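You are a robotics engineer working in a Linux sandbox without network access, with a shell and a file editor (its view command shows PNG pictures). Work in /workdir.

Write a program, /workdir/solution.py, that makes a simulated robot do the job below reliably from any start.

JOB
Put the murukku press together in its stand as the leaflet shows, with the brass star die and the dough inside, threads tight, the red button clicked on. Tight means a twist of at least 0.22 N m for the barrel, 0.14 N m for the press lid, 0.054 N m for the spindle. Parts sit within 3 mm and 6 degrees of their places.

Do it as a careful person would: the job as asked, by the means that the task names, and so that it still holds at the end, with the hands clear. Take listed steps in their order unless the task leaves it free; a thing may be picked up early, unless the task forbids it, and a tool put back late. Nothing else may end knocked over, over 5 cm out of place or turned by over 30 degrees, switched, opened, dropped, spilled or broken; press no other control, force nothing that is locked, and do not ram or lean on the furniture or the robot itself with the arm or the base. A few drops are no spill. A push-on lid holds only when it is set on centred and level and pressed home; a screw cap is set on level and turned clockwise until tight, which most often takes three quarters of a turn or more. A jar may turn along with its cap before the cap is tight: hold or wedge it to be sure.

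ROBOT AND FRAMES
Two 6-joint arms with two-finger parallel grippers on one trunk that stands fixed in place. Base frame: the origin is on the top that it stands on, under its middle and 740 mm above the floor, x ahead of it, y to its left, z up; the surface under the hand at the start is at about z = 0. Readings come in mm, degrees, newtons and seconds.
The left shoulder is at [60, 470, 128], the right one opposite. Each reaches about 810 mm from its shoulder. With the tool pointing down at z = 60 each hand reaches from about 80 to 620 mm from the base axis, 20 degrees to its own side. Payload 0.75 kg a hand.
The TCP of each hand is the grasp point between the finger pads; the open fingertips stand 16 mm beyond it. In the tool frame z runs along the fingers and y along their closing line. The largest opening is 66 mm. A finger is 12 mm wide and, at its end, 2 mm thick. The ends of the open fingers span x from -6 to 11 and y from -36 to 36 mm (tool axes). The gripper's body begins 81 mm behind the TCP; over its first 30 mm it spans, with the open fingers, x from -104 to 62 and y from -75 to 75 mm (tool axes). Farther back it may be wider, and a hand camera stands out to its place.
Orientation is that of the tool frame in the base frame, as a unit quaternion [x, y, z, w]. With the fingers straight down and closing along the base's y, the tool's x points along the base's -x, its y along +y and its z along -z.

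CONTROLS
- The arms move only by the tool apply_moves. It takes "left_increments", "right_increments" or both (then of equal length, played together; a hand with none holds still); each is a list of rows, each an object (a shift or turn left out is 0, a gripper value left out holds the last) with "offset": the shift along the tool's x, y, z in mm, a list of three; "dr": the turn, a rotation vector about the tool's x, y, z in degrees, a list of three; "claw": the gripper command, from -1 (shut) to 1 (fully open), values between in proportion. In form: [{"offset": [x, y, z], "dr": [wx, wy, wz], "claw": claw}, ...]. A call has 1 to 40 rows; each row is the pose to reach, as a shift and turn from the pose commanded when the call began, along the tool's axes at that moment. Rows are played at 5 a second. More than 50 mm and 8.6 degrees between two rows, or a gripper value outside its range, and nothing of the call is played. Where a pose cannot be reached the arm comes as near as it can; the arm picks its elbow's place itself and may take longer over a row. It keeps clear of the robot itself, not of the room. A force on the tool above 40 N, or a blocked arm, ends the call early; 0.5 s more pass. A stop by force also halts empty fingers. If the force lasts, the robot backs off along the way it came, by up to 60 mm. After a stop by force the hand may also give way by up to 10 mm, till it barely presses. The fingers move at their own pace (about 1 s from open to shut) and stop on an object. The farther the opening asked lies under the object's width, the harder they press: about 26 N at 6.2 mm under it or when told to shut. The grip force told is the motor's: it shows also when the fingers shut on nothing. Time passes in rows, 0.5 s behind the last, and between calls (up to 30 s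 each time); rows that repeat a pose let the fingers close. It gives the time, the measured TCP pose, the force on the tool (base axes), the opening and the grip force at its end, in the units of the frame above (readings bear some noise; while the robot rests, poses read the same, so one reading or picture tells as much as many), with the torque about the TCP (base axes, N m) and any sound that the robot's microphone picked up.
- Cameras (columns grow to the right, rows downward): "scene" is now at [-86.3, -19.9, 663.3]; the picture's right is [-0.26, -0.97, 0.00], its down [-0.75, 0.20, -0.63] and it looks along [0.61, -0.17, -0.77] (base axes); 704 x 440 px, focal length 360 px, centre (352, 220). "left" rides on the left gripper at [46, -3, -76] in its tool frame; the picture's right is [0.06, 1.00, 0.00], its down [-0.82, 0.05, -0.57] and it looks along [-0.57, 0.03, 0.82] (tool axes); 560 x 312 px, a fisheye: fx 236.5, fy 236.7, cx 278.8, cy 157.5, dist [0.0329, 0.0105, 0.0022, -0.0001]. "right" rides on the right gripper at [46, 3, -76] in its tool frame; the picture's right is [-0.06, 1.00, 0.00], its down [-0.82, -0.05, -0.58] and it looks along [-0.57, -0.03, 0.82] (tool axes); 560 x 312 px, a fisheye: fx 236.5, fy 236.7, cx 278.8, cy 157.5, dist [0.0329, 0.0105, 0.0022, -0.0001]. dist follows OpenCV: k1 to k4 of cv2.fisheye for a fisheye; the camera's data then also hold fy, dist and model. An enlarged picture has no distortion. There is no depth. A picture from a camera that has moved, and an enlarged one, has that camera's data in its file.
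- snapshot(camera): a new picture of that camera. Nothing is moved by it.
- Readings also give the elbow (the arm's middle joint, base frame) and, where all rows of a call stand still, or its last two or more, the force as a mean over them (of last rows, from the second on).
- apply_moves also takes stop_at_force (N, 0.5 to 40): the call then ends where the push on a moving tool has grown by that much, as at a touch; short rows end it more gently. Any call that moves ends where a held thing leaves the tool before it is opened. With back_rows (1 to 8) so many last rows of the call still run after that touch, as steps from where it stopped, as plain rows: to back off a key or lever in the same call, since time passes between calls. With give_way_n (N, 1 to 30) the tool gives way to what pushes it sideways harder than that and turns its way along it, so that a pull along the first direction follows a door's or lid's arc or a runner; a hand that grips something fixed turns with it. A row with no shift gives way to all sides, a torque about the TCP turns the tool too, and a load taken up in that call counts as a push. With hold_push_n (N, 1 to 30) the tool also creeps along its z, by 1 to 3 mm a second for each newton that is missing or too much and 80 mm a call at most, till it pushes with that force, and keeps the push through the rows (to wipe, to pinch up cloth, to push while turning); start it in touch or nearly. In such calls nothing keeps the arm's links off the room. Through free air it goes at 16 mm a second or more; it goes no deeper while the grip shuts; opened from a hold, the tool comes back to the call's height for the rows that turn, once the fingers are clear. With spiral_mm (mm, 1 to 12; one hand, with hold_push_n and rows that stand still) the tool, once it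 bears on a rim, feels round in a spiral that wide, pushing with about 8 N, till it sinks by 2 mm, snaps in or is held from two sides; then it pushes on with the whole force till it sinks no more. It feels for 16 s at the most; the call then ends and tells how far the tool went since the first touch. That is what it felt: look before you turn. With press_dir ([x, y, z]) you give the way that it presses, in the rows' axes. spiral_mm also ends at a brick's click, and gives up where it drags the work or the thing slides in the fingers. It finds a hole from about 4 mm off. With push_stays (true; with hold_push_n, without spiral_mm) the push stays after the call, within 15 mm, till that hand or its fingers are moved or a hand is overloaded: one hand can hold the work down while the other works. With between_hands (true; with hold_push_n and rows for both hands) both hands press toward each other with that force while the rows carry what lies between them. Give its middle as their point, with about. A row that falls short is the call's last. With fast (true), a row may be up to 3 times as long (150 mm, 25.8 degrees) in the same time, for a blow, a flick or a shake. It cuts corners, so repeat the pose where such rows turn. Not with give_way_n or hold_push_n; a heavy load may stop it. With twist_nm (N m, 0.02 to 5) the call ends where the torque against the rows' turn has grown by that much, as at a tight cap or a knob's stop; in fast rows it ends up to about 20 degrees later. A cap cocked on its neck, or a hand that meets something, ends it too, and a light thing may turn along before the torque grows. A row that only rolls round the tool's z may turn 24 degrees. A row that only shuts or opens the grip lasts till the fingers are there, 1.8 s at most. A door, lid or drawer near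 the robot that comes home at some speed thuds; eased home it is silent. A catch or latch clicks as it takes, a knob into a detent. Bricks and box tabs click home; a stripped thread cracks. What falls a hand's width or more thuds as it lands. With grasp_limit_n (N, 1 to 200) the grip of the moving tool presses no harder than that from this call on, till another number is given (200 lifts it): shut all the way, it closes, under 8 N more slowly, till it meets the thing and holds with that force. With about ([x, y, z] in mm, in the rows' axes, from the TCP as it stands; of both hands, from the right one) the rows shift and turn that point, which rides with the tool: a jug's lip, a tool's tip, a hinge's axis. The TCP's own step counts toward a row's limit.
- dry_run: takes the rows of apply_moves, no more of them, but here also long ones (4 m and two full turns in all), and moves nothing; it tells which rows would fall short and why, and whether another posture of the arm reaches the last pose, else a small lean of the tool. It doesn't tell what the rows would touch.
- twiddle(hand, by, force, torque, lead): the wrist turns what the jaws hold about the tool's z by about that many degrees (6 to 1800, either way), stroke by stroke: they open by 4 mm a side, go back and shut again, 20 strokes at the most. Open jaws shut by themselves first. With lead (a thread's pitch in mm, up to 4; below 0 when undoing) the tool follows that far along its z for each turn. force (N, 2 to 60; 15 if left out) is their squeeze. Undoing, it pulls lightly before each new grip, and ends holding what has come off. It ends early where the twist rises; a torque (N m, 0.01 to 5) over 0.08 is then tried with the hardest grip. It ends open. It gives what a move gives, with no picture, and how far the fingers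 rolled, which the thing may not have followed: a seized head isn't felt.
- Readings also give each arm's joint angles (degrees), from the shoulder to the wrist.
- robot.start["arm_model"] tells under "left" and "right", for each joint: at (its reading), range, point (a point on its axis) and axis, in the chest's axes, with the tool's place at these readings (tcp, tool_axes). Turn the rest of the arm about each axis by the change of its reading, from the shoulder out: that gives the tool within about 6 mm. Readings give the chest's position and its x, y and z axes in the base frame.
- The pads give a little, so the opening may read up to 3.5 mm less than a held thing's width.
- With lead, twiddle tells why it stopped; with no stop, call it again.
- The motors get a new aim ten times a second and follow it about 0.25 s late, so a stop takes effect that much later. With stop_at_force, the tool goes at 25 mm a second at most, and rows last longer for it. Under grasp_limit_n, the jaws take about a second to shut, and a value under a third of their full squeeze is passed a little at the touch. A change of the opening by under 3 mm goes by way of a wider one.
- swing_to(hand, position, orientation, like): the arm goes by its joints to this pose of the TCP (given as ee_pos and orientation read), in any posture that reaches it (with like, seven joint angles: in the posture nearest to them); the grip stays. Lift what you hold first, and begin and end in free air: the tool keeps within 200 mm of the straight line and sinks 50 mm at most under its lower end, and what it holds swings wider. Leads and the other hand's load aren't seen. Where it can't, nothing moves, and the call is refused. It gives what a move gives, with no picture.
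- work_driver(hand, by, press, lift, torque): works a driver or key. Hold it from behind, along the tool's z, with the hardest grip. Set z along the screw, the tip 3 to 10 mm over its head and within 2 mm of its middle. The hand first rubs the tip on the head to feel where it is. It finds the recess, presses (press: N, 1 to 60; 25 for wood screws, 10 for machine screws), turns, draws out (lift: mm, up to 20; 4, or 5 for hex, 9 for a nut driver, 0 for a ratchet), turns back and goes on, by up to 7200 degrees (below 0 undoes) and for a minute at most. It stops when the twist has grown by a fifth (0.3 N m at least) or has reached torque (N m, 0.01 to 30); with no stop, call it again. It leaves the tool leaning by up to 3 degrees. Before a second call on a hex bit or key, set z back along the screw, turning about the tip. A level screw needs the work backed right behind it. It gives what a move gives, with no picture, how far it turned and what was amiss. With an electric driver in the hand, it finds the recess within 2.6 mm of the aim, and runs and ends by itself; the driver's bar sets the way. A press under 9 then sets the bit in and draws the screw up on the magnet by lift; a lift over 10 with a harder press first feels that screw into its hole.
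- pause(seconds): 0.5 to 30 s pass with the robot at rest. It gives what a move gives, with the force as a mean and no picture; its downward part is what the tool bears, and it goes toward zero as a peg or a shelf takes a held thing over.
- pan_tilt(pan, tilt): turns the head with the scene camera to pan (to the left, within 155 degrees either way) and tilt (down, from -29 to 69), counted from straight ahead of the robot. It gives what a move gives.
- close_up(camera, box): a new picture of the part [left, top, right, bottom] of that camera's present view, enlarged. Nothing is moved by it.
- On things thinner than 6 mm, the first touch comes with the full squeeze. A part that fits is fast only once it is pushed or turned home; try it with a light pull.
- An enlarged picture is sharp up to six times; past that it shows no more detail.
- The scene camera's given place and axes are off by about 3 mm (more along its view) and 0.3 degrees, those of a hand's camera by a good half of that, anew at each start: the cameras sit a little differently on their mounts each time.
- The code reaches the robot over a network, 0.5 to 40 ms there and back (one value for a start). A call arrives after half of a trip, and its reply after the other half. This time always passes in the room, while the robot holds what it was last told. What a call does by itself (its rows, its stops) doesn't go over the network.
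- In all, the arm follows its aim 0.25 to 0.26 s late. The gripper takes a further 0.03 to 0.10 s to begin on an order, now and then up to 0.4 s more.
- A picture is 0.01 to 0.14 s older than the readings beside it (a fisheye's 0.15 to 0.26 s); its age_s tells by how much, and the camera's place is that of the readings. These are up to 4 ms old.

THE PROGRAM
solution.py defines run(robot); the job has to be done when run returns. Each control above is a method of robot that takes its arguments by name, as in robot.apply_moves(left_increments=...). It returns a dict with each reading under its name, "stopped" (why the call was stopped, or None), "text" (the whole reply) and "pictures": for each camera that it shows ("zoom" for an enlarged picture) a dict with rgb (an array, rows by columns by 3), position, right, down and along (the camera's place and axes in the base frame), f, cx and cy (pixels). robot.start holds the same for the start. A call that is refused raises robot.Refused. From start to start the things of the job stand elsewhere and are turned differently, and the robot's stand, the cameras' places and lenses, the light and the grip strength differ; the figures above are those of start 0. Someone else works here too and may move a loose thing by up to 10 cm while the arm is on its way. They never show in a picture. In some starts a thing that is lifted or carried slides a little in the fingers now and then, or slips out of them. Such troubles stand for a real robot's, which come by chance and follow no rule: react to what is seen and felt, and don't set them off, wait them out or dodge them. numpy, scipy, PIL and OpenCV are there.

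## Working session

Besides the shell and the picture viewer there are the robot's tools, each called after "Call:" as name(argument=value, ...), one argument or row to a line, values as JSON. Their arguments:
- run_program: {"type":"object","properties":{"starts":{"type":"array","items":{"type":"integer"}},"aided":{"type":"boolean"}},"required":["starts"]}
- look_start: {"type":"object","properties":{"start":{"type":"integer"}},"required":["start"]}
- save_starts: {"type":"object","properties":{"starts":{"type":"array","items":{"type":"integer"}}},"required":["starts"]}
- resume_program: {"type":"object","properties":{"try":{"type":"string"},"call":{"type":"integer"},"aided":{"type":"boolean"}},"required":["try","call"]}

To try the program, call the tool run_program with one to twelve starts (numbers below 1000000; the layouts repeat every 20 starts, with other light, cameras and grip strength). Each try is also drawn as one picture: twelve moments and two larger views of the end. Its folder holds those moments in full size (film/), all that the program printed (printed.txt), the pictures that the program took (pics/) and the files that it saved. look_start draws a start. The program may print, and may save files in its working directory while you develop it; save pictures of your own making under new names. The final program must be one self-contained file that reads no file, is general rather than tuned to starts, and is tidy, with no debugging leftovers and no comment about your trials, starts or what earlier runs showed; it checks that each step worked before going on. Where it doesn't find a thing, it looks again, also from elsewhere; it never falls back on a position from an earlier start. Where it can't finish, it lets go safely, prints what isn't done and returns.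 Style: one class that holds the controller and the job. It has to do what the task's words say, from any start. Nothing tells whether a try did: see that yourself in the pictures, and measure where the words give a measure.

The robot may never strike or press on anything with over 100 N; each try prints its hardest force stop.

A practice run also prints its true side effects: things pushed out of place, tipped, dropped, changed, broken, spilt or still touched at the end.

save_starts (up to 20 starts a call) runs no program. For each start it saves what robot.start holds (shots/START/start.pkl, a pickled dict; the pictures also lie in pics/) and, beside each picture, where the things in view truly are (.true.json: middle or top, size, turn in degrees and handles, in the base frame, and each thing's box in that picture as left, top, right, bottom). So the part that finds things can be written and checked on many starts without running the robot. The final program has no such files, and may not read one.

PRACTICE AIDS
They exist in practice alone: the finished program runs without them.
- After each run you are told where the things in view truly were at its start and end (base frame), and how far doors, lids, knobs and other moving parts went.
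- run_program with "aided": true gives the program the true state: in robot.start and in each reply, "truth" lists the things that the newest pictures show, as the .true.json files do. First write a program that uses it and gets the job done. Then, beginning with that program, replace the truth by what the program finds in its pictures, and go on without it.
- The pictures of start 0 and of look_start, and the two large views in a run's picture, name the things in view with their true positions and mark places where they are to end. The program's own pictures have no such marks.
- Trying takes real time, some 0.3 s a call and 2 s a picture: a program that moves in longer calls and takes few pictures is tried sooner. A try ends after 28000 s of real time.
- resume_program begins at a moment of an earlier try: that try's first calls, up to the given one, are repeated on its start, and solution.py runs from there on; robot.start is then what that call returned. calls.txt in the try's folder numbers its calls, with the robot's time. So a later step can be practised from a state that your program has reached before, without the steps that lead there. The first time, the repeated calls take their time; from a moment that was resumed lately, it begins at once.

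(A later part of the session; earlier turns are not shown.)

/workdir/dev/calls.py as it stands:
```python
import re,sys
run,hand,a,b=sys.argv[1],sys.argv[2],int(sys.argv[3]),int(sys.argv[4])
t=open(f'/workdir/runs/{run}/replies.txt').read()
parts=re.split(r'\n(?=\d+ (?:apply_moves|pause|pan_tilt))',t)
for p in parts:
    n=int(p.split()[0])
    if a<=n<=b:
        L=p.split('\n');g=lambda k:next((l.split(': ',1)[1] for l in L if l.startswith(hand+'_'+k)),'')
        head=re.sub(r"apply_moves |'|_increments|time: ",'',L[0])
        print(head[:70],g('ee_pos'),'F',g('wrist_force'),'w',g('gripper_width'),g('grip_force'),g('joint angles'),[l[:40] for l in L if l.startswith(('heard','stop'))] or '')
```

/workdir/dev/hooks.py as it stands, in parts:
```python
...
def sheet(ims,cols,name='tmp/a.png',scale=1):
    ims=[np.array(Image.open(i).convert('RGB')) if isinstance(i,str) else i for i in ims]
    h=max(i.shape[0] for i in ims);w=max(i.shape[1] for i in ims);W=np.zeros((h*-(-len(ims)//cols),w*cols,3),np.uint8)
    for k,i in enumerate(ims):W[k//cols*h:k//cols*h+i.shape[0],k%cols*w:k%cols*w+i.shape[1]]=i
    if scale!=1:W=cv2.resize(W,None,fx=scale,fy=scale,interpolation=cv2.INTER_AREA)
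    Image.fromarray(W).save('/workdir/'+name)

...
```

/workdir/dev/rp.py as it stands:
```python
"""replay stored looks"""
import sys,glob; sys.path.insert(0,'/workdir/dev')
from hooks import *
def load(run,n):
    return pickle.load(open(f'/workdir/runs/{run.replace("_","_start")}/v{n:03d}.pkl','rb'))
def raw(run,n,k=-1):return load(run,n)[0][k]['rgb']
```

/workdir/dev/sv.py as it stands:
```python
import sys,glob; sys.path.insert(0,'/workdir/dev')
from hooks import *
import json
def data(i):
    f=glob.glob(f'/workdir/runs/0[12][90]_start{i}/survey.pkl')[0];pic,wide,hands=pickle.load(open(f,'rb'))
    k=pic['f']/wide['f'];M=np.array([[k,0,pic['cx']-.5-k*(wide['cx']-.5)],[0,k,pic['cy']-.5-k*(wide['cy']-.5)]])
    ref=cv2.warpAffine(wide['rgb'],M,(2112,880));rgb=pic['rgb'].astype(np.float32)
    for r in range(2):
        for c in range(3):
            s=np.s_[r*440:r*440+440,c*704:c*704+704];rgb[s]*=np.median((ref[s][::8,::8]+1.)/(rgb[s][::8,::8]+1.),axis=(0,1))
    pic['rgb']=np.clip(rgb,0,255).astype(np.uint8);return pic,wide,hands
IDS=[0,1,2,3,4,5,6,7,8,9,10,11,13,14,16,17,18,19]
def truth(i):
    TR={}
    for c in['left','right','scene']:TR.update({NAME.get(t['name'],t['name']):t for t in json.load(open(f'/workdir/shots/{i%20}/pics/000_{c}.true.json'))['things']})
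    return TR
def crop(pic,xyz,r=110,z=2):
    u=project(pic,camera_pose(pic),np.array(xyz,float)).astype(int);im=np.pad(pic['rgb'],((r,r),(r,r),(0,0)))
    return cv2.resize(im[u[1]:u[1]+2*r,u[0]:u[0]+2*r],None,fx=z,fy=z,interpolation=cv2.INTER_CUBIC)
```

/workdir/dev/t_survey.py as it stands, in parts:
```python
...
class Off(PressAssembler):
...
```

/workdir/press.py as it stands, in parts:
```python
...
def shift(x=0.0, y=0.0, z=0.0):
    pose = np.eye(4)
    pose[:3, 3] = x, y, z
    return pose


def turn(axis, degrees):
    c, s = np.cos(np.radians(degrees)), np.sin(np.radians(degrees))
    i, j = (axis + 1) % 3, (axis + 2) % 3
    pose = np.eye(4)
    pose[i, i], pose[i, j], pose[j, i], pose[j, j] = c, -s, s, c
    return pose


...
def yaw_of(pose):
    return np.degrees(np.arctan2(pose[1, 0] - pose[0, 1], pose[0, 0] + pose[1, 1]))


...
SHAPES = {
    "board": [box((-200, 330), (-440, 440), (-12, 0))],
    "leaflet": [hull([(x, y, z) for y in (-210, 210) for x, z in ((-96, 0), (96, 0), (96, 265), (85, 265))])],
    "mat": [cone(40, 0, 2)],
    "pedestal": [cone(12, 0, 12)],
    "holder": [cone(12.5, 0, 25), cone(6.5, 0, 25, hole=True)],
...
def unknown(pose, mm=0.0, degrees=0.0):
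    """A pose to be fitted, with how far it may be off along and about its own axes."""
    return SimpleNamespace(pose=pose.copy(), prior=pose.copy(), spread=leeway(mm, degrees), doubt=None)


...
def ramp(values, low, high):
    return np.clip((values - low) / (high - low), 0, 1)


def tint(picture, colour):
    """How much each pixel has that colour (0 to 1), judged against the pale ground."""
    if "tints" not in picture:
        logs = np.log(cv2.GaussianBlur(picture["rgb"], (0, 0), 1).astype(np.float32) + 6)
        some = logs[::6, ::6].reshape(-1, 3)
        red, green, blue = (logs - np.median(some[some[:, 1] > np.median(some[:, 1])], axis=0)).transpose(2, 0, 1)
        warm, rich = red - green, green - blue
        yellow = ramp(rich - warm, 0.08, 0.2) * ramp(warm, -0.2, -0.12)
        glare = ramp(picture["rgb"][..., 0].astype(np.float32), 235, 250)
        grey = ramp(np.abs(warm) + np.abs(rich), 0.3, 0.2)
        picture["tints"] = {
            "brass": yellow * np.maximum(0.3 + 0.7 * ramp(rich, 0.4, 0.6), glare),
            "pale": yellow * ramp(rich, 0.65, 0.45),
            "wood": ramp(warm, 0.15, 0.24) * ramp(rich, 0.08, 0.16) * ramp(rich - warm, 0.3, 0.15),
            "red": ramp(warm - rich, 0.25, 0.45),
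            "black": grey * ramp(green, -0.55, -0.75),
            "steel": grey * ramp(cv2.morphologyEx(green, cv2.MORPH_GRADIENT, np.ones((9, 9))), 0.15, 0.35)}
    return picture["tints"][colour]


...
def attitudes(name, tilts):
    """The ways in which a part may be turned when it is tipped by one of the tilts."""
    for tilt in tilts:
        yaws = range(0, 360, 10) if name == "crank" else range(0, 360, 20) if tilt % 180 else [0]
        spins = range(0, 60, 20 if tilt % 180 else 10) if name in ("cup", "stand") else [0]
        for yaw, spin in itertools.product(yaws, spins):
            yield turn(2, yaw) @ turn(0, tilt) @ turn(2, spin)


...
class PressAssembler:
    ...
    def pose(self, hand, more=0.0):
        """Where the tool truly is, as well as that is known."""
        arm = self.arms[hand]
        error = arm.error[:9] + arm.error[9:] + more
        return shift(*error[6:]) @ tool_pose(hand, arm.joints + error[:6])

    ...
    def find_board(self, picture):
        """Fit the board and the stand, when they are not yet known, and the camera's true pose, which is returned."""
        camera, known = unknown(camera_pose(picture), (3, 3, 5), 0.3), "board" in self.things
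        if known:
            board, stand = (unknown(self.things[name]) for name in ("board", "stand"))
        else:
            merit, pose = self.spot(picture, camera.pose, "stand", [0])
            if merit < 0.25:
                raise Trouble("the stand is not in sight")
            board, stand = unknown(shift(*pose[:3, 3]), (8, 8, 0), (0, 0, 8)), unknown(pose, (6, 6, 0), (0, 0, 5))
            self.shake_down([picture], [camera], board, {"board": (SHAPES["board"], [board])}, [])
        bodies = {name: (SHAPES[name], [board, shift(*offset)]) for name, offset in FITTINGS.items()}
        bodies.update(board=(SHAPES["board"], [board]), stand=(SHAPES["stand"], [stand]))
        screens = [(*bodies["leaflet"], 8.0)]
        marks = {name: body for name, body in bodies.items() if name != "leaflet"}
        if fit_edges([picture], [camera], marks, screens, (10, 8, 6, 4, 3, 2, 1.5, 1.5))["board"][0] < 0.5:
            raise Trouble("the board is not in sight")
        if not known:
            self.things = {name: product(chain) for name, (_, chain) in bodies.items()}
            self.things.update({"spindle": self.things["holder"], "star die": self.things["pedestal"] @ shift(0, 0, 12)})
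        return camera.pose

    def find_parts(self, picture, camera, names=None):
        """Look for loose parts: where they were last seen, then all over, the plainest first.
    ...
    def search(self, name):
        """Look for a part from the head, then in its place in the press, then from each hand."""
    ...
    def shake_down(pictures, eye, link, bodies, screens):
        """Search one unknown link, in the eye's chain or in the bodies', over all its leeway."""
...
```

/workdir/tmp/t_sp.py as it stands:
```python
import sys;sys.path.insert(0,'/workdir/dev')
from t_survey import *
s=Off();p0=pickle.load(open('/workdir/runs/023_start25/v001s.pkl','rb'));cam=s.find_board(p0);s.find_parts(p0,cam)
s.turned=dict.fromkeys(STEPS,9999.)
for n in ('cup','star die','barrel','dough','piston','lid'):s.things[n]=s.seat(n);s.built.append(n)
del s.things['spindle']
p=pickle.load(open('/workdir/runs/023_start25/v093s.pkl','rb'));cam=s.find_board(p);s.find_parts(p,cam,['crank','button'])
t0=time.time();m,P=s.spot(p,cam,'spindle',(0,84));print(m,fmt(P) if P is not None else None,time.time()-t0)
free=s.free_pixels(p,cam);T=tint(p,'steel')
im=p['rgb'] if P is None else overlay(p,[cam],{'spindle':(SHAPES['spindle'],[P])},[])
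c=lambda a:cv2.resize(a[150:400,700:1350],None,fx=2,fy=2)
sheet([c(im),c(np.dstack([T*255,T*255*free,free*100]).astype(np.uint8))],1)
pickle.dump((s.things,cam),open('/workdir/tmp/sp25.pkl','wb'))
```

View /workdir/tmp/a.png

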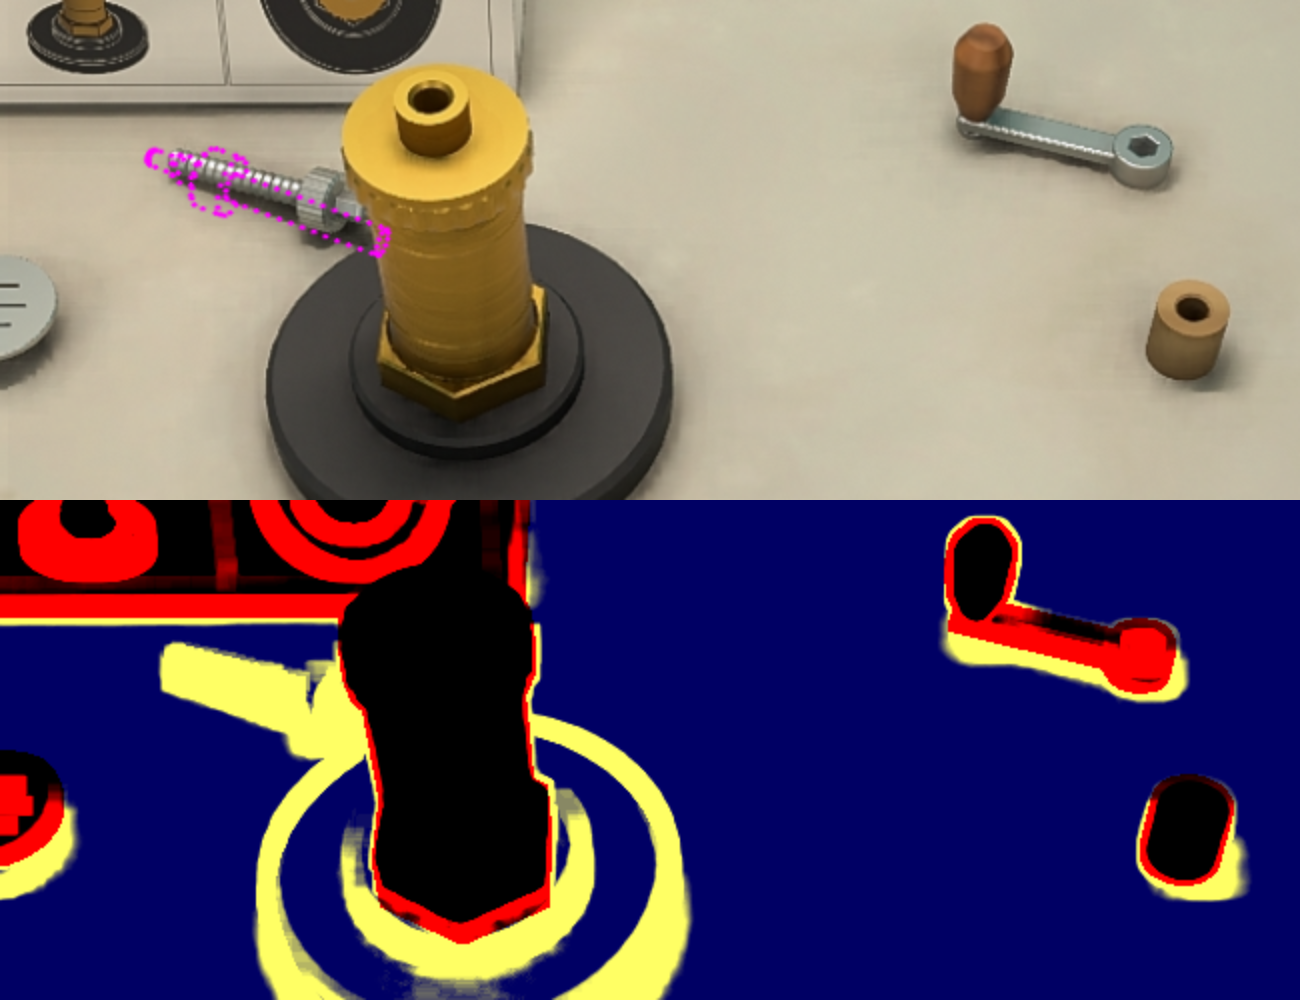

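```bash
cd /workdir && cat > tmp/t_sp2.py <<'E'
import sys;sys.path.insert(0,'/workdir/dev')
from rp import *
def maps(rgb):
    logs = np.log(cv2.GaussianBlur(rgb, (0, 0), 1).astype(np.float32) + 6)
    some = logs[::6, ::6].reshape(-1, 3)
    red, green, blue = (logs - np.median(some[some[:, 1] > np.median(some[:, 1])], axis=0)).transpose(2, 0, 1)
    return red,green,blue
ims=[]
for run,n in (('023_start25',93),('023_start31',103),('023_start28',1),('023_start21',1)):
    p=pickle.load(open(f'/workdir/runs/{run}/v{n:03d}s.pkl','rb'));r,g,b=maps(p['rgb'])
    cool=b-r
    T=ramp(cool,0.06,0.14)*ramp(g,-1.3,-1.0)
    c=lambda a:a[120:520,500:1500]
    ims+=[c(p['rgb']),c(np.dstack([T*255,ramp(cool,-.1,.3)*255,T*255]).astype(np.uint8))]
sheet(ims,2)
E
python3 tmp/t_sp2.py
```

```text
(no output)
```

View /workdir/tmp/a.png

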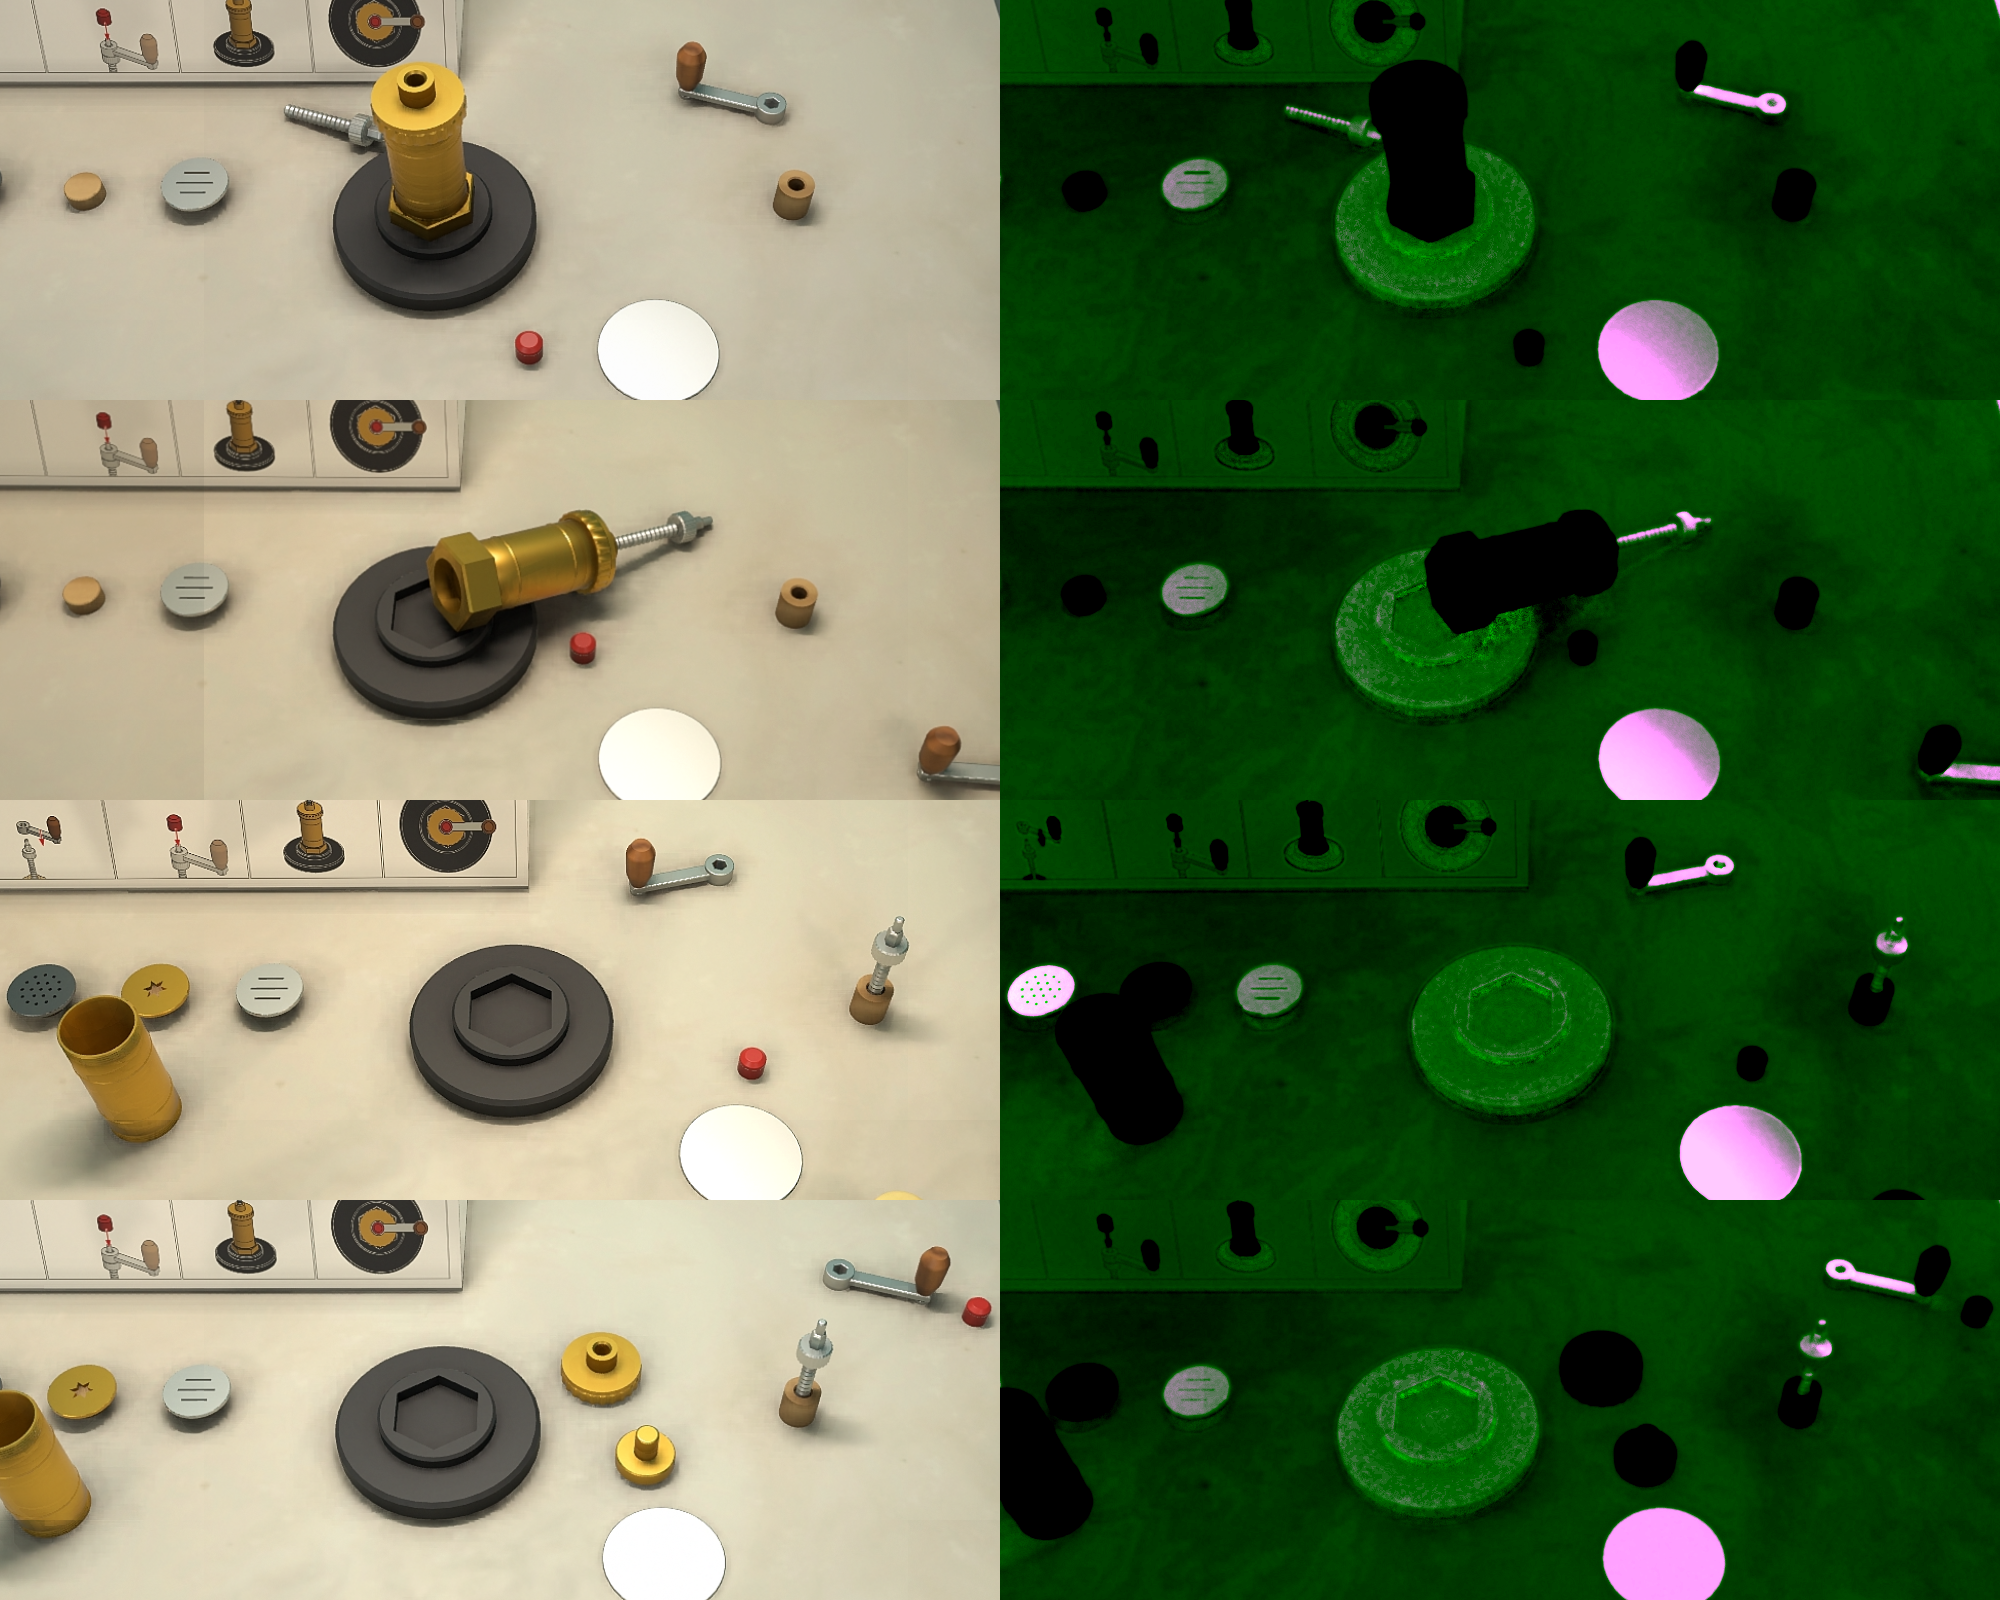

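```bash
cd /workdir && cp press.py dev/press_v4.py && cat > tmp/ed.py <<'E'
import re
class Ed:
    def __init__(s,f='/workdir/press.py'):s.f=f;s.t=open(f).read()
    def rep(s,a,b):
        assert s.t.count(a)==1,(s.t.count(a),a);s.t=s.t.replace(a,b)
    def block(s,name,new):
        """replace a method"""
        m=re.search(r'^    (@staticmethod\n    )?def '+name+r'\(.*?(?=^    def |^    @staticmethod|^    # ----|^\S)',s.t,re.S|re.M);assert m,name
        tail='\n\n' if s.t[m.end()]!=' ' else '\n'
        s.t=s.t[:m.start()]+(new.strip('\n')+'\n'+tail if new else '')+s.t[m.end():]
    def save(s):compile(s.t,s.f,'exec');open(s.f,'w').write(s.t)
E
cat > tmp/e1.py <<'E'
import sys;sys.path.insert(0,'/workdir/tmp')
from ed import Ed
e=Ed()
e.rep('''            "steel": grey * ramp(cv2.morphologyEx(green, cv2.MORPH_GRADIENT, np.ones((9, 9))), 0.15, 0.35)}''',
'''            "steel": cv2.dilate(ramp(blue - red, 0.04, 0.11) * ramp(green, -0.7, -0.45), np.ones((5, 5))) * contrast}''')
e.rep('''        picture["tints"] = {''','''        contrast = ramp(cv2.morphologyEx(green, cv2.MORPH_GRADIENT, np.ones((9, 9))), 0.1, 0.25)
        picture["tints"] = {''')
e.rep('''        yaws = range(0, 360, 10) if name == "crank" else range(0, 360, 20) if tilt % 180 else [0]
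''','''        yaws = range(0, 360, 10 if name in ("crank", "spindle") else 20) if tilt % 180 or name == "crank" else [0]
''')
e.rep('''            board, stand = unknown(shift(*pose[:3, 3]), (8, 8, 0), (0, 0, 8)), unknown(pose, (6, 6, 0), (0, 0, 5))
            self.shake_down([picture], [camera], board, {"board": (SHAPES["board"], [board])}, [])
''','''            board = unknown(shift(*pose[:3, 3]), (8, 8, 0), (0, 0, 8))
            self.shake_down([picture], [camera], board, {"board": (SHAPES["board"], [board])}, [])
            stand = unknown(board.prior @ turn(2, yaw_of(board.pose) + 30), (6, 6, 0), (0, 0, 1.5))
''')
e.save()
E
python3 tmp/e1.py && python3 tmp/t_sp.py
```

```text
0.35452896873271905 [507.8 201.7 12.5] tilt -21.7,-52.3 yaw -39 7.553002595901489
```

View /workdir/tmp/a.png

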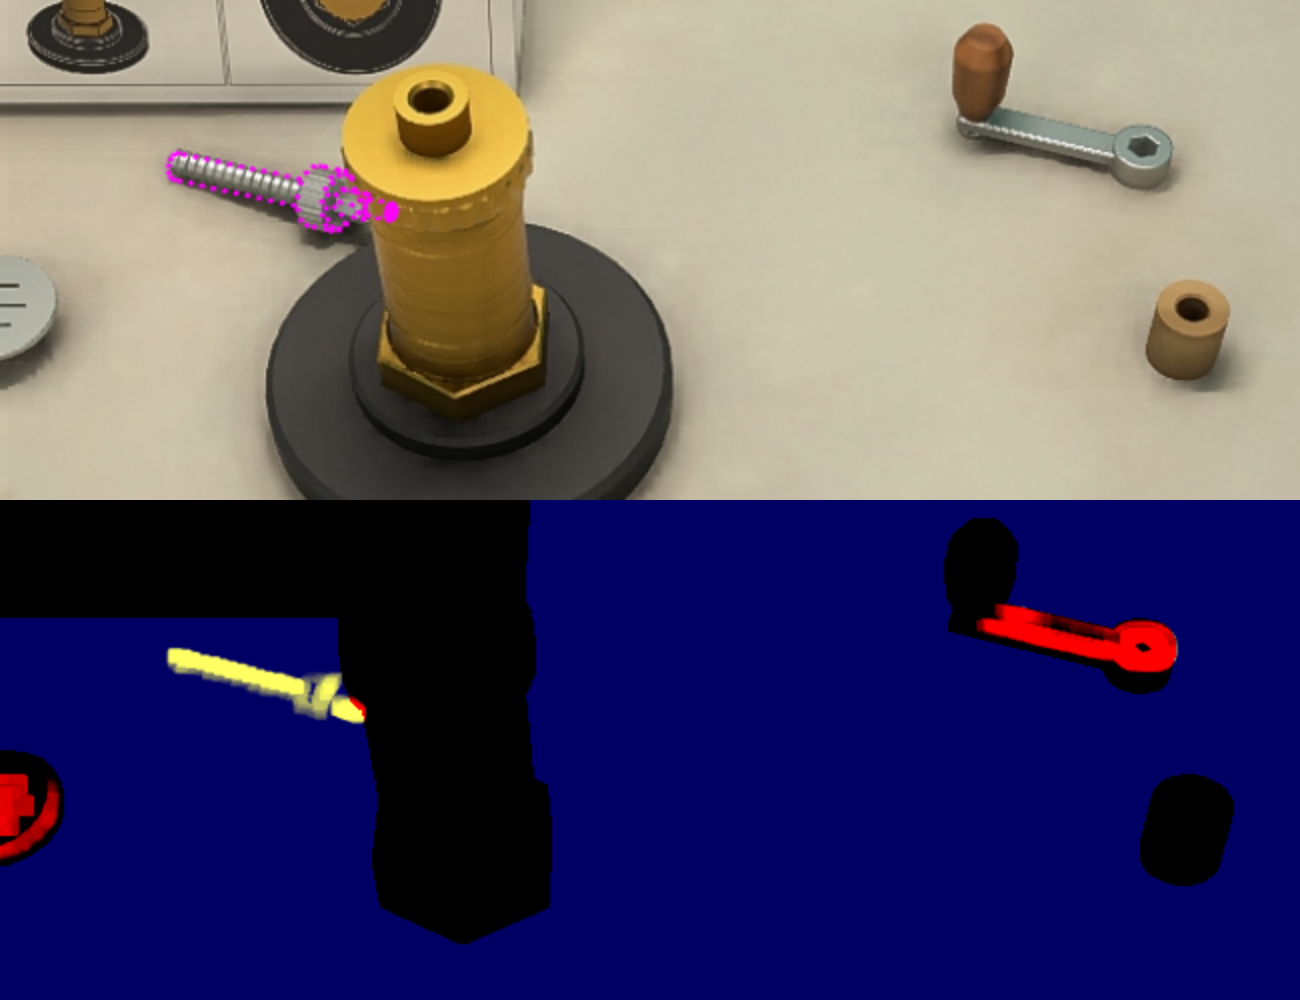

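```bash
cd /workdir && sed -i 's/ramp(blue - red, 0.04, 0.11) \* ramp(green, -0.7, -0.45), np.ones((5, 5)))/ramp(blue - red, 0.03, 0.08) * ramp(green, -0.7, -0.45), np.ones((5, 5)))/' press.py && python3 tmp/t_sp.py && cat > tmp/t_sv23.py <<'E'
import sys;sys.path.insert(0,'/workdir/dev')
from t_survey import *
import glob
for f in sorted(glob.glob('/workdir/runs/023_start*/v001s.pkl')):
    s=Off();p=pickle.load(open(f,'rb'));cam=s.find_board(p);s.find_parts(p,cam)
    print(f[18:25],'%.1f %.1f'%(yaw_of(s.things['board']),yaw_of(s.things['stand'])),(s.things['board']-s.things['stand'])[:2,3],{k[:3]:round(float(v),2) for k,v in s.m.items()},(s.things['spindle']-s.things['holder'])[:3,3],flush=True)
E
(python3 tmp/t_sv23.py > tmp/o1.txt 2>&1 &) ; cd dev && timeout 500 python3 t_survey.py | cut -c1-250; cat ../tmp/o1.txt
```

```text
0.42807663675088053 [507.3 201.6 12.8] tilt -21.5,-52.3 yaw -31 7.096656084060669
start20 0.2 30.2 [-0.4 -0.5] {'sta': 0.46, 'spi': 0.49, 'cup': 0.94, 'bar': 0.84, 'dou': 1.01, 'pis': 0.35, 'lid': 1.23, 'cra': 0.32, 'but': 1.37} [ 0.9 -0.3  0. ]
start21 0.3 30.4 [-0.3 -0.6] {'sta': 0.88, 'spi': 0.72, 'cup': 0.74, 'bar': 0.94, 'dou': 1.09, 'pis': 1.13, 'lid': 1.25, 'cra': 0.97, 'but': 1.2} [ 1.1 -0.2  0. ]
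start23 -0.1 29.9 [-0.2 -0.8] {'sta': 0.87, 'spi': 0.6, 'cup': 0.92, 'bar': 0.96, 'dou': 1.07, 'pis': 0.61, 'lid': 1.14, 'cra': 0.79, 'but': 1.2} [ 0.9 -0.1  0. ]
start25 0.4 30.4 [-0.3 -0.6] {'sta': 0.87, 'spi': 0.66, 'cup': 0.74, 'bar': 1.0, 'dou': 1.04, 'pis': 1.05, 'lid': 1.18, 'cra': 0.93, 'but': 1.34} [ 0.9 -0.3  0. ]
start27 0.3 30.4 [-0.2 -0.6] {'sta': 0.72, 'spi': 0.72, 'cup': 0.28, 'bar': 0.84, 'dou': 1.12, 'pis': 0.97, 'lid': 1.11, 'cra': 0.88, 'but': 0.74} [ 0.8 -0.2  0. ]
start28 0.1 30.1 [-0.4 -0.6] {'sta': 0.68, 'spi': 0.66, 'cup': 1.0, 'bar': 0.93, 'dou': 1.07, 'pis': 1.08, 'lid': 1.06, 'cra': 0.98, 'but': 1.3} [ 0.8 -0.3  0. ]
start31 0.1 30.0 [-0.2 -0.7] {'sta': 0.84, 'spi': 0.55, 'cup': 0.86, 'bar': 0.45, 'dou': 0.99, 'pis': 1.14, 'lid': 1.23, 'cra': 0.8, 'but': 1.21} [ 0.8 -0.2  0. ]
start33 0.2 30.0 [-0.3 -0.5] {'sta': 0.95, 'spi': 0.52, 'cup': 0.86, 'bar': 0.83, 'dou': 0.97, 'pis': 0.82, 'lid': 0.99, 'cra': 0.84, 'but': 1.17} [ 0.6 -0.4 -0. ]
start34 -0.0 29.8 [-0.4 -0.9] {'sta': 0.88, 'spi': 0.65, 'cup': 0.92, 'bar': 0.86, 'dou': 0.95, 'pis': 0.82, 'lid': 1.13, 'cra': 0.49, 'but': 1.12} [ 1.  -0.3  0. ]
start36 0.1 30.0 [-0.5 -0.5] {'sta': 0.96, 'spi': 0.66, 'cup': 0.97, 'bar': 0.84, 'dou': 0.93, 'pis': 1.1, 'lid': 1.01, 'cra': 0.92, 'but': 1.14} [ 0.9 -0.4  0. ]
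```

```bash
cd /workdir && (timeout 550 python3 dev/t_survey.py 0 1 2 3 4 5 6 7 8 > tmp/o1.txt 2>&1 &) ; timeout 550 python3 dev/t_survey.py 9 10 11 13 14 16 17 18 19 2>&1 | cut -c1-250; sleep 5; cut -c1-250 tmp/o1.txt; head -8 runs/023_start27/log.txt | cut -c1-400
```

```text
9 off [ 2. -0.] byaw 0.2 30.1 b-s [-0.4 -0.7] |cup 1.0 e0 |sta 0.9 e1 |bar 1.0 e1 |dou 1.1 e5 |pis 1.2 e2 |lid 1.2 e1 |spi 0.6 e2 |cra 0.9 e1 |but 1.4 e0 9s
10 off [-1.  1.] byaw 0.2 30.3 b-s [-0.3 -0.2] |cup 0.9 e1 |sta 0.9 e2 |bar 1.0 e1 |dou 1.0 e3 |pis 1.1 e3 |lid 1.2 e1 |spi 0.4 e2 |cra 0.9 e1 |but 1.2 e1 8s
11 off [ 1. -2.] byaw 0.0 30.0 b-s [-0.2 -0.7] |cup 0.9 e1 |sta 0.8 e1 |bar 0.5 e2 t91/90 |dou 1.0 e3 |pis 1.1 e3 |lid 0.9 e1 |spi 0.6 e1 |cra 0.8 e1 |but 1.2 e0 6s
13 off [-0. -2.] byaw 0.0 30.0 b-s [-0.3 -0.5] |cup 0.9 e1 |sta 0.9 e1 |bar 0.8 e1 |dou 1.0 e4 |pis 0.8 e6 t40/40 |lid 0.9 e0 |spi 0.6 e1 |cra 0.8 e1 |but 1.1 e1 7s
14 off [-2.  2.] byaw 0.2 30.2 b-s [-0.4 -0.6] |cup 1.0 e1 |sta 1.0 e2 |bar 0.9 e1 |dou 1.1 e3 |pis 0.8 e6 t42/42 |lid 1.2 e2 |spi 0.5 e2 |cra 0.5 e1 |but 1.2 e2 8s
16 off [4. 3.] byaw 0.5 30.4 b-s [-0.4 -0.5] |cup 0.9 e3 |sta 0.9 e2 |bar 0.9 e1 |dou 0.9 e6 |pis 1.1 e4 |lid 0.7 e1 |spi 0.7 e3 |cra 0.9 e2 |but 1.2 e2 6s
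17 off [1. 1.] byaw -0.0 29.9 b-s [-0.3 -0.6] |cup 0.8 e1 |sta 0.9 e1 |bar 0.8 e1 |dou 1.1 e3 |pis 1.0 e1 |lid 1.2 e1 |spi 0.5 e1 |cra 0.7 e1 |but 1.1 e1 7s
18 off [ 1. -1.] byaw -0.0 29.8 b-s [-0.1 -0.6] |cup 1.0 e0 |sta 1.0 e1 |bar 0.9 e1 |dou 1.1 e3 |pis 1.1 e2 |lid 0.9 e1 t24/25 |spi 0.6 e1 |cra 0.8 e1 |but 1.2 e0 6s
19 off [ 3. -4.] byaw -0.1 29.9 b-s [-0.3 -0.7] |cup 0.7 e1 |sta 1.0 e1 |bar 0.9 e2 |dou 1.1 e3 |pis 1.2 e2 |lid 1.2 e1 |spi 0.6 e1 |cra 0.8 e1 |but 1.3 e0 9s
0 off [-0. -0.] byaw 0.1 29.9 b-s [-0.7 -1.2] |cup 0.9 e0 |sta 0.8 e1 |bar 0.8 e1 |dou 1.0 e4 |pis 0.4 e9 t39/0 |lid 1.2 e1 |spi 0.4 e2 |cra 0.5 e6 t93/87 |but 1.3 e1 15s
1 off [-1. -1.] byaw 0.1 30.1 b-s [-0.3 -0.7] |cup 0.8 e1 t18/18 |sta 0.9 e2 |bar 0.9 e1 |dou 1.2 e3 |pis 1.2 e2 |lid 1.3 e1 |spi 0.6 e1 |cra 1.0 e2 |but 1.2 e2 10s
2 off [3. 1.] byaw 0.1 30.1 b-s [-0.3 -0.7] |cup 0.5 e0 |sta 0.9 e1 |bar 0.9 e1 |dou 1.0 e4 |pis 0.8 e1 t27/31 |lid 1.0 e1 |spi 0.6 e1 |cra 0.7 e2 |but 1.1 e1 21s
3 off [2. 0.] byaw 0.2 30.1 b-s [-0.2 -0.7] |cup 0.9 e1 t0/4 |sta 0.9 e1 |bar 1.0 e1 |dou 1.0 e4 |pis 0.5 e1 |lid 1.2 e2 |spi 0.7 e2 |cra 0.9 e1 |but 1.2 e2 6s
4 off [-2.  1.] byaw 0.1 29.9 b-s [-0.4 -0.7] |cup 1.0 e1 |sta 0.9 e1 |bar 1.0 e1 |dou 1.0 e3 |pis 1.0 e1 |lid 1.1 e2 |spi 0.6 e1 |cra 1.0 e1 |but 0.0 NONE 6s
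5 off [ 1. -3.] byaw -0.0 30.2 b-s [-0.4 -0.6] |cup 0.6 e1 |sta 0.9 e1 |bar 1.0 e2 |dou 1.1 e3 |pis 1.0 e3 |lid 1.2 e1 |spi 0.6 e1 |cra 1.0 e1 |but 1.3 e0 8s
c12 t15 v1 survey cpu 11 stand [394.7 80.1 12.0] tilt -0.0,-0.0 yaw 30 T[395.0, 80.0] z[12.0, 40.0] y-90 t0 | cup NONE | star die [423. 330.  24.] | barrel [338. 304.  12.] | dough [197. 196.  10.] | piston [ 249. -250.   12.] | lid [ 205. -117.   12.] | spindle [ 417. -171.   12.] | crank [ 438. -222.   12.] | button [302. -29.  14.]
c24 t30 v4 survey cpu 17 stand [394.7 80.1 12.0] tilt -0.0,-0.0 yaw 30 T[395.0, 80.0] z[12.0, 40.0] y-90 t0 | cup [218.  32.  12.] | star die [423. 330.  24.] | barrel [338. 304.  12.] | dough [197. 196.  10.] | piston [ 249. -250.   12.] | lid [ 205. -117.   12.] | spindle [ 417. -171.   12.] | crank [ 438. -222.   12.] | button [302. -29.  14.]
c24 t30 v4 PLAN cup direct 3.76 left [ 49.  28.  79.   2.  62. -12.] pitch 10
c52 t68 v11 took F[-0.7, -0.4, -7.0] Mz-0.08 w53.7 [217.8 37.5 41.8] tilt 0.3,-1.1 yaw 11  cup:T[219.0, 37.0] z[40.0, 65.0] y70 t1
c64 t82 v14 fed F[0.9, -0.8, 1.8] Mz0.09 w53.7 [395.1 79.6 30.3] tilt 0.3,-0.2 yaw 30  cup:T[395.0, 80.0] z[31.0, 57.0] y90 t1
c69 t87 v15 CHECK cup (array([-0. , -0.3, -1.1]), np.float64(0.3)) T[395.0, 81.0] z[30.0, 54.0] y90 t0
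c69 t87 v15 PLAN star die direct 2.91 left [ 49.  28.  80.   2.  62. -12.] pitch 10
c85 t108 v19 took F[0.0, 0.5, -3.8] Mz-0.07 w45.5 [424.2 332.1 56.9] tilt -0.2,0.0 yaw 1  star die:T[424.0, 331.0] z[59.0, 62.0] y-90 t0
```

```bash
cd /workdir && python3 dev/calls.py 023_start31 right 494 520 | cut -c1-150; sed -n '/^v0*\(8[4-9]\|9[0-3]\) /p' runs/023_start31/looks.txt | cut -c1-200; for r in 21 23 27; do n=$(grep -A3 'PLAN spindle' runs/023_start$r/log.txt | grep fed | cut -d' ' -f1 | tr -d c); python3 dev/calls.py 023_start$r right $((n-1)) $((n+16)) | grep pause | cut -c1-150; echo; done
```

```text
494 {right: 1} 708.6 [392.6, 75.6, 232.2] F [-9.0, -16.4, -14.3] w 21.3 23.3 [57.4, 42.6, 0.0, 29.4, 4.0, 75.7, -11.5] 
495 {right: 1} 709.4 [394.0, 79.4, 231.7] F [8.0, 11.9, 2.3] w 21.3 23.3 [57.4, 42.5, 0.0, 30.2, 4.2, 73.9, -11.5] 
496 {right: 1} 710.1 [394.3, 80.0, 231.7] F [11.2, 16.6, 2.6] w 21.3 22.6 [57.5, 42.2, 0.0, 30.9, 4.2, 73.2, -11.5] 
497 {right: 1} 710.8 [393.9, 79.0, 231.7] F [5.2, 8.1, -3.9] w 21.3 23.6 [57.5, 42.2, 0.0, 30.8, 4.0, 73.6, -11.5] 
498 pause {seconds: 0.5} 711.9 [393.7, 78.7, 231.8] F [4.5, 6.8, -4.1] w 21.3 23.0 [57.5, 42.2, 0.0, 30.8, 4.0, 73.7, -11.5] 
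500 {right: 1} 713.3 [393.9, 79.0, 231.9] F [0.5, -0.2, 1.1] w 21.0 22.7 [57.6, 42.0, 0.0, 31.2, 3.5, 73.3, -10.7] 
501 {right: 3} 714.5 [394.1, 79.4, 231.8] F [7.4, 9.9, 10.8] w 21.0 23.0 [57.7, 41.5, 0.0, 32.3, 3.5, 72.3, -10.6] 
502 pause {seconds: 0.5} 715.5 [394.0, 79.4, 231.8] F [7.3, 9.9, 10.8] w 21.0 23.0 [57.7, 41.5, 0.0, 32.4, 3.5, 72.2, -10.6] 
504 {right: 6} 717.9 [393.7, 79.4, 233.2] F [-2.8, -7.8, -5.0] w 21.0 23.0 [60.0, 40.8, 0.0, 33.5, -4.5, 71.3, 3.1] 
505 {right: 3} 719.1 [393.3, 79.4, 233.2] F [-2.0, -6.9, 0.9] w 21.0 22.9 [60.2, 40.8, 0.0, 33.5, -4.8, 71.3, 3.3] 
506 pause {seconds: 0.5} 720.1 [393.3, 79.5, 233.2] F [-2.1, -6.2, 0.9] w 21.0 23.0 [60.2, 40.8, 0.0, 33.5, -4.8, 71.3, 3.3] 
508 {right: 6} 722.5 [393.4, 79.8, 234.9] F [-8.3, -16.1, -9.2] w 21.0 22.4 [62.5, 44.2, 0.0, 26.9, -12.3, 76.4, 16.4] 
509 {right: 3} 723.6 [394.4, 80.6, 235.0] F [2.0, 3.9, 6.5] w 21.0 23.1 [62.5, 45.7, 0.0, 24.0, -12.6, 78.0, 16.4] 
510 pause {seconds: 0.5} 724.6 [394.4, 80.8, 235.0] F [-0.3, -2.2, 3.7] w 21.0 23.1 [62.6, 45.7, 0.0, 23.9, -12.6, 78.0, 16.4] 
512 {right: 6} 727.2 [392.3, 78.3, 235.6] F [5.0, 9.5, 4.0] w 21.0 23.0 [64.7, 49.3, 0.0, 17.2, -19.4, 83.2, 28.3] 
513 {right: 3} 728.4 [391.8, 78.4, 235.6] F [-1.8, -7.4, -0.1] w 21.0 22.9 [64.7, 49.8, 0.0, 16.2, -19.4, 83.7, 28.1] 
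514 pause {seconds: 0.5} 729.4 [391.8, 78.4, 235.6] F [-1.9, -6.3, -1.1] w 21.0 23.1 [64.7, 49.8, 0.0, 16.2, -19.4, 83.8, 28.1] 
516 {right: 6} 732.0 [387.5, 70.4, 237.9] F [3.7, 4.9, 3.5] w 21.0 22.9 [66.5, 50.8, 0.0, 14.3, -25.1, 87.5, 39.6] 
517 {right: 3} 733.1 [387.4, 70.2, 237.8] F [-1.6, -4.8, 2.2] w 21.3 22.8 [66.5, 50.7, 0.0, 14.5, -25.2, 87.5, 39.8] 
518 pause {seconds: 0.5} 734.1 [387.4, 70.3, 237.8] F [-1.6, -4.5, 2.1] w 21.3 22.7 [66.5, 50.7, 0.0, 14.5, -25.2, 87.5, 39.8] 
520 {right: 3} 735.9 [385.2, 69.0, 249.2] F [-1.2, -3.1, -8.2] w 21.3 23.0 [66.6, 50.1, 0.0, 13.6, -25.1, 88.0, 39.7] 
v84 c477 r spindle dH [-0.3  0.1  0.2] 0.1d spindle:0.93/547 rest 0.90 [415.5 -170.3 12.3] tilt -0.4,-0.4 yaw 13 T[415.0, -170.0] z[12.0, 106.0] y-90 t0 calm1:0.2
v85 c483 r lid dH [ 0.1 -0.7  1.8] 0.2d lid:0.97/78 spindle:0.97/601 rest 0.95 held [396.0 78.5 183.0] tilt -0.9,-1.9 yaw 45 T[396.0, 77.0] z[181.0, 276.0] y-72 t1 calm1:0.3
v86 c491 r lid dH [ 0.4  1.7 -0.3] 0.3d lid:0.97/201 spindle:1.00/420 rest 0.77 held [394.7 81.2 159.1] tilt -0.5,-0.8 yaw 34 T[394.0, 79.0] z[159.0, 253.0] y-84 t0 calm1:0.3
v87 c499 r lid dH [-0.4 -0.2  0.5] 0.1d lid:0.97/202 spindle:1.00/422 rest 0.73 held [394.8 81.1 159.4] tilt -0.3,-0.6 yaw 33 T[395.0, 80.0] z[159.0, 253.0] y-86 t0 calm1:0.4
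v88 c503 r lid dH [-0.1 -0.6  0.4] 0.2d lid:0.98/201 spindle:0.99/421 rest 0.82 held [394.9 80.9 159.8] tilt -0.1,-0.4 yaw 32 T[395.0, 81.0] z[159.0, 253.0] y-86 t0 calm1:0.1
v89 c507 r lid dH [-0.2 -0.2  0.2] 0.2d lid:0.99/204 spindle:1.00/422 rest 0.82 held [394.9 80.6 159.6] tilt -0.5,-0.7 yaw 21 T[395.0, 80.0] z[159.0, 253.0] y-98 t0 calm1:0.1
v90 c511 r lid dH [-1.3 -1.   0.5] 0.3d lid:0.99/206 spindle:0.99/420 rest 0.88 held [395.1 80.6 159.7] tilt -0.4,-0.4 yaw 10 T[396.0, 81.0] z[159.0, 253.0] y-109 t1 calm1:0.2
v91 c515 r lid dH [1.  1.5 0.4] 0.2d lid:0.98/210 spindle:0.99/417 rest 0.56 held [395.3 80.4 158.8] tilt -0.9,-0.7 yaw -1 T[394.0, 80.0] z[159.0, 253.0] y-120 t0 calm1:0.1
v92 c519 r lid dH [ 3.   5.3 -1.5] 0.6d lid:0.76/215 spindle:0.98/426 rest 0.73 held [395.8 80.1 158.2] tilt -2.1,-3.3 yaw -12 T[391.0, 73.0] z[159.0, 254.0] y-131 t3 calm1:0.1
v93 c523 r lid dH [ 0.9  0.4 -1.7] 0.4d lid:0.43/182 spindle:1.00/424 rest 0.92 held [394.4 79.4 168.2] tilt -2.8,-4.2 yaw -11 T[389.0, 74.0] z[171.0, 266.0] y-131 t4 calm2:0.9
412 pause {seconds: 0.5} 587.0 [387.9, 83.3, 234.6] F [4.4, 4.7, 12.7] w 20.6 28.4 [56.5, 39.7, 0.0, 35.9, 9.7, 69.3, -21.8] 
416 pause {seconds: 0.5} 591.6 [386.9, 84.1, 235.6] F [1.9, 1.3, 11.3] w 20.6 27.4 [59.1, 38.0, 0.0, 38.9, 1.3, 66.5, -7.8] 
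420 pause {seconds: 0.5} 596.4 [386.3, 84.2, 236.8] F [-3.2, -9.1, 4.4] w 20.6 27.4 [61.6, 38.7, 0.0, 37.4, -7.1, 67.8, 6.5] 
424 pause {seconds: 0.5} 601.2 [385.9, 84.7, 237.1] F [-2.4, -10.6, 3.0] w 20.6 28.5 [64.0, 43.0, 0.0, 29.2, -14.8, 74.6, 19.8] 
428 pause {seconds: 0.5} 605.9 [383.6, 84.2, 238.5] F [0.8, -0.9, 7.4] w 20.6 28.5 [66.2, 52.1, 0.0, 11.4, -21.1, 85.9, 29.5] 

416 pause {seconds: 0.5} 621.6 [396.0, 71.3, 234.5] F [-4.9, -8.4, 2.2] w 20.7 32.8 [55.7, 36.7, 0.0, 41.3, 8.6, 66.4, -19.3] 
420 pause {seconds: 0.5} 626.4 [396.3, 72.4, 234.3] F [2.0, 1.6, 10.7] w 20.7 33.0 [58.3, 37.5, 0.0, 39.6, -0.3, 67.4, -4.8] 
424 pause {seconds: 0.5} 631.2 [396.2, 72.3, 234.2] F [-6.3, -10.3, 1.4] w 20.7 32.6 [60.7, 39.8, 0.0, 35.2, -8.5, 71.4, 8.9] 
428 pause {seconds: 0.5} 635.9 [396.8, 73.5, 234.2] F [0.4, 0.6, 10.5] w 20.7 33.2 [63.0, 45.9, 0.0, 23.6, -15.6, 79.8, 20.3] 
432 pause {seconds: 0.5} 640.6 [392.5, 69.4, 233.6] F [-1.4, -2.3, 6.1] w 20.7 32.6 [64.9, 51.4, 0.0, 13.0, -21.3, 87.8, 29.3] 

453 pause {seconds: 0.5} 645.6 [398.3, 72.1, 232.2] F [-2.8, -5.3, 6.0] w 20.8 22.6 [53.1, 40.9, 0.0, 34.3, 16.8, 72.3, -26.3] 
457 pause {seconds: 0.5} 650.4 [398.7, 71.7, 231.5] F [-3.3, -7.0, 4.0] w 21.1 21.8 [55.6, 38.4, 0.0, 38.4, 8.1, 68.5, -12.6] 
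461 pause {seconds: 0.5} 655.3 [399.2, 71.3, 231.3] F [-4.2, -7.9, 3.9] w 21.1 21.2 [58.2, 38.6, 0.0, 37.8, -1.0, 69.0, 2.2] 
465 pause {seconds: 0.5} 660.1 [399.6, 71.3, 231.3] F [5.9, 6.2, 13.1] w 21.1 21.7 [60.7, 41.5, 0.0, 32.3, -9.5, 73.6, 16.2] 
469 pause {seconds: 0.5} 664.7 [399.4, 70.8, 231.6] F [-0.5, -4.5, 6.4] w 20.7 21.4 [62.9, 48.7, 0.0, 18.4, -16.3, 83.5, 26.8] 
```

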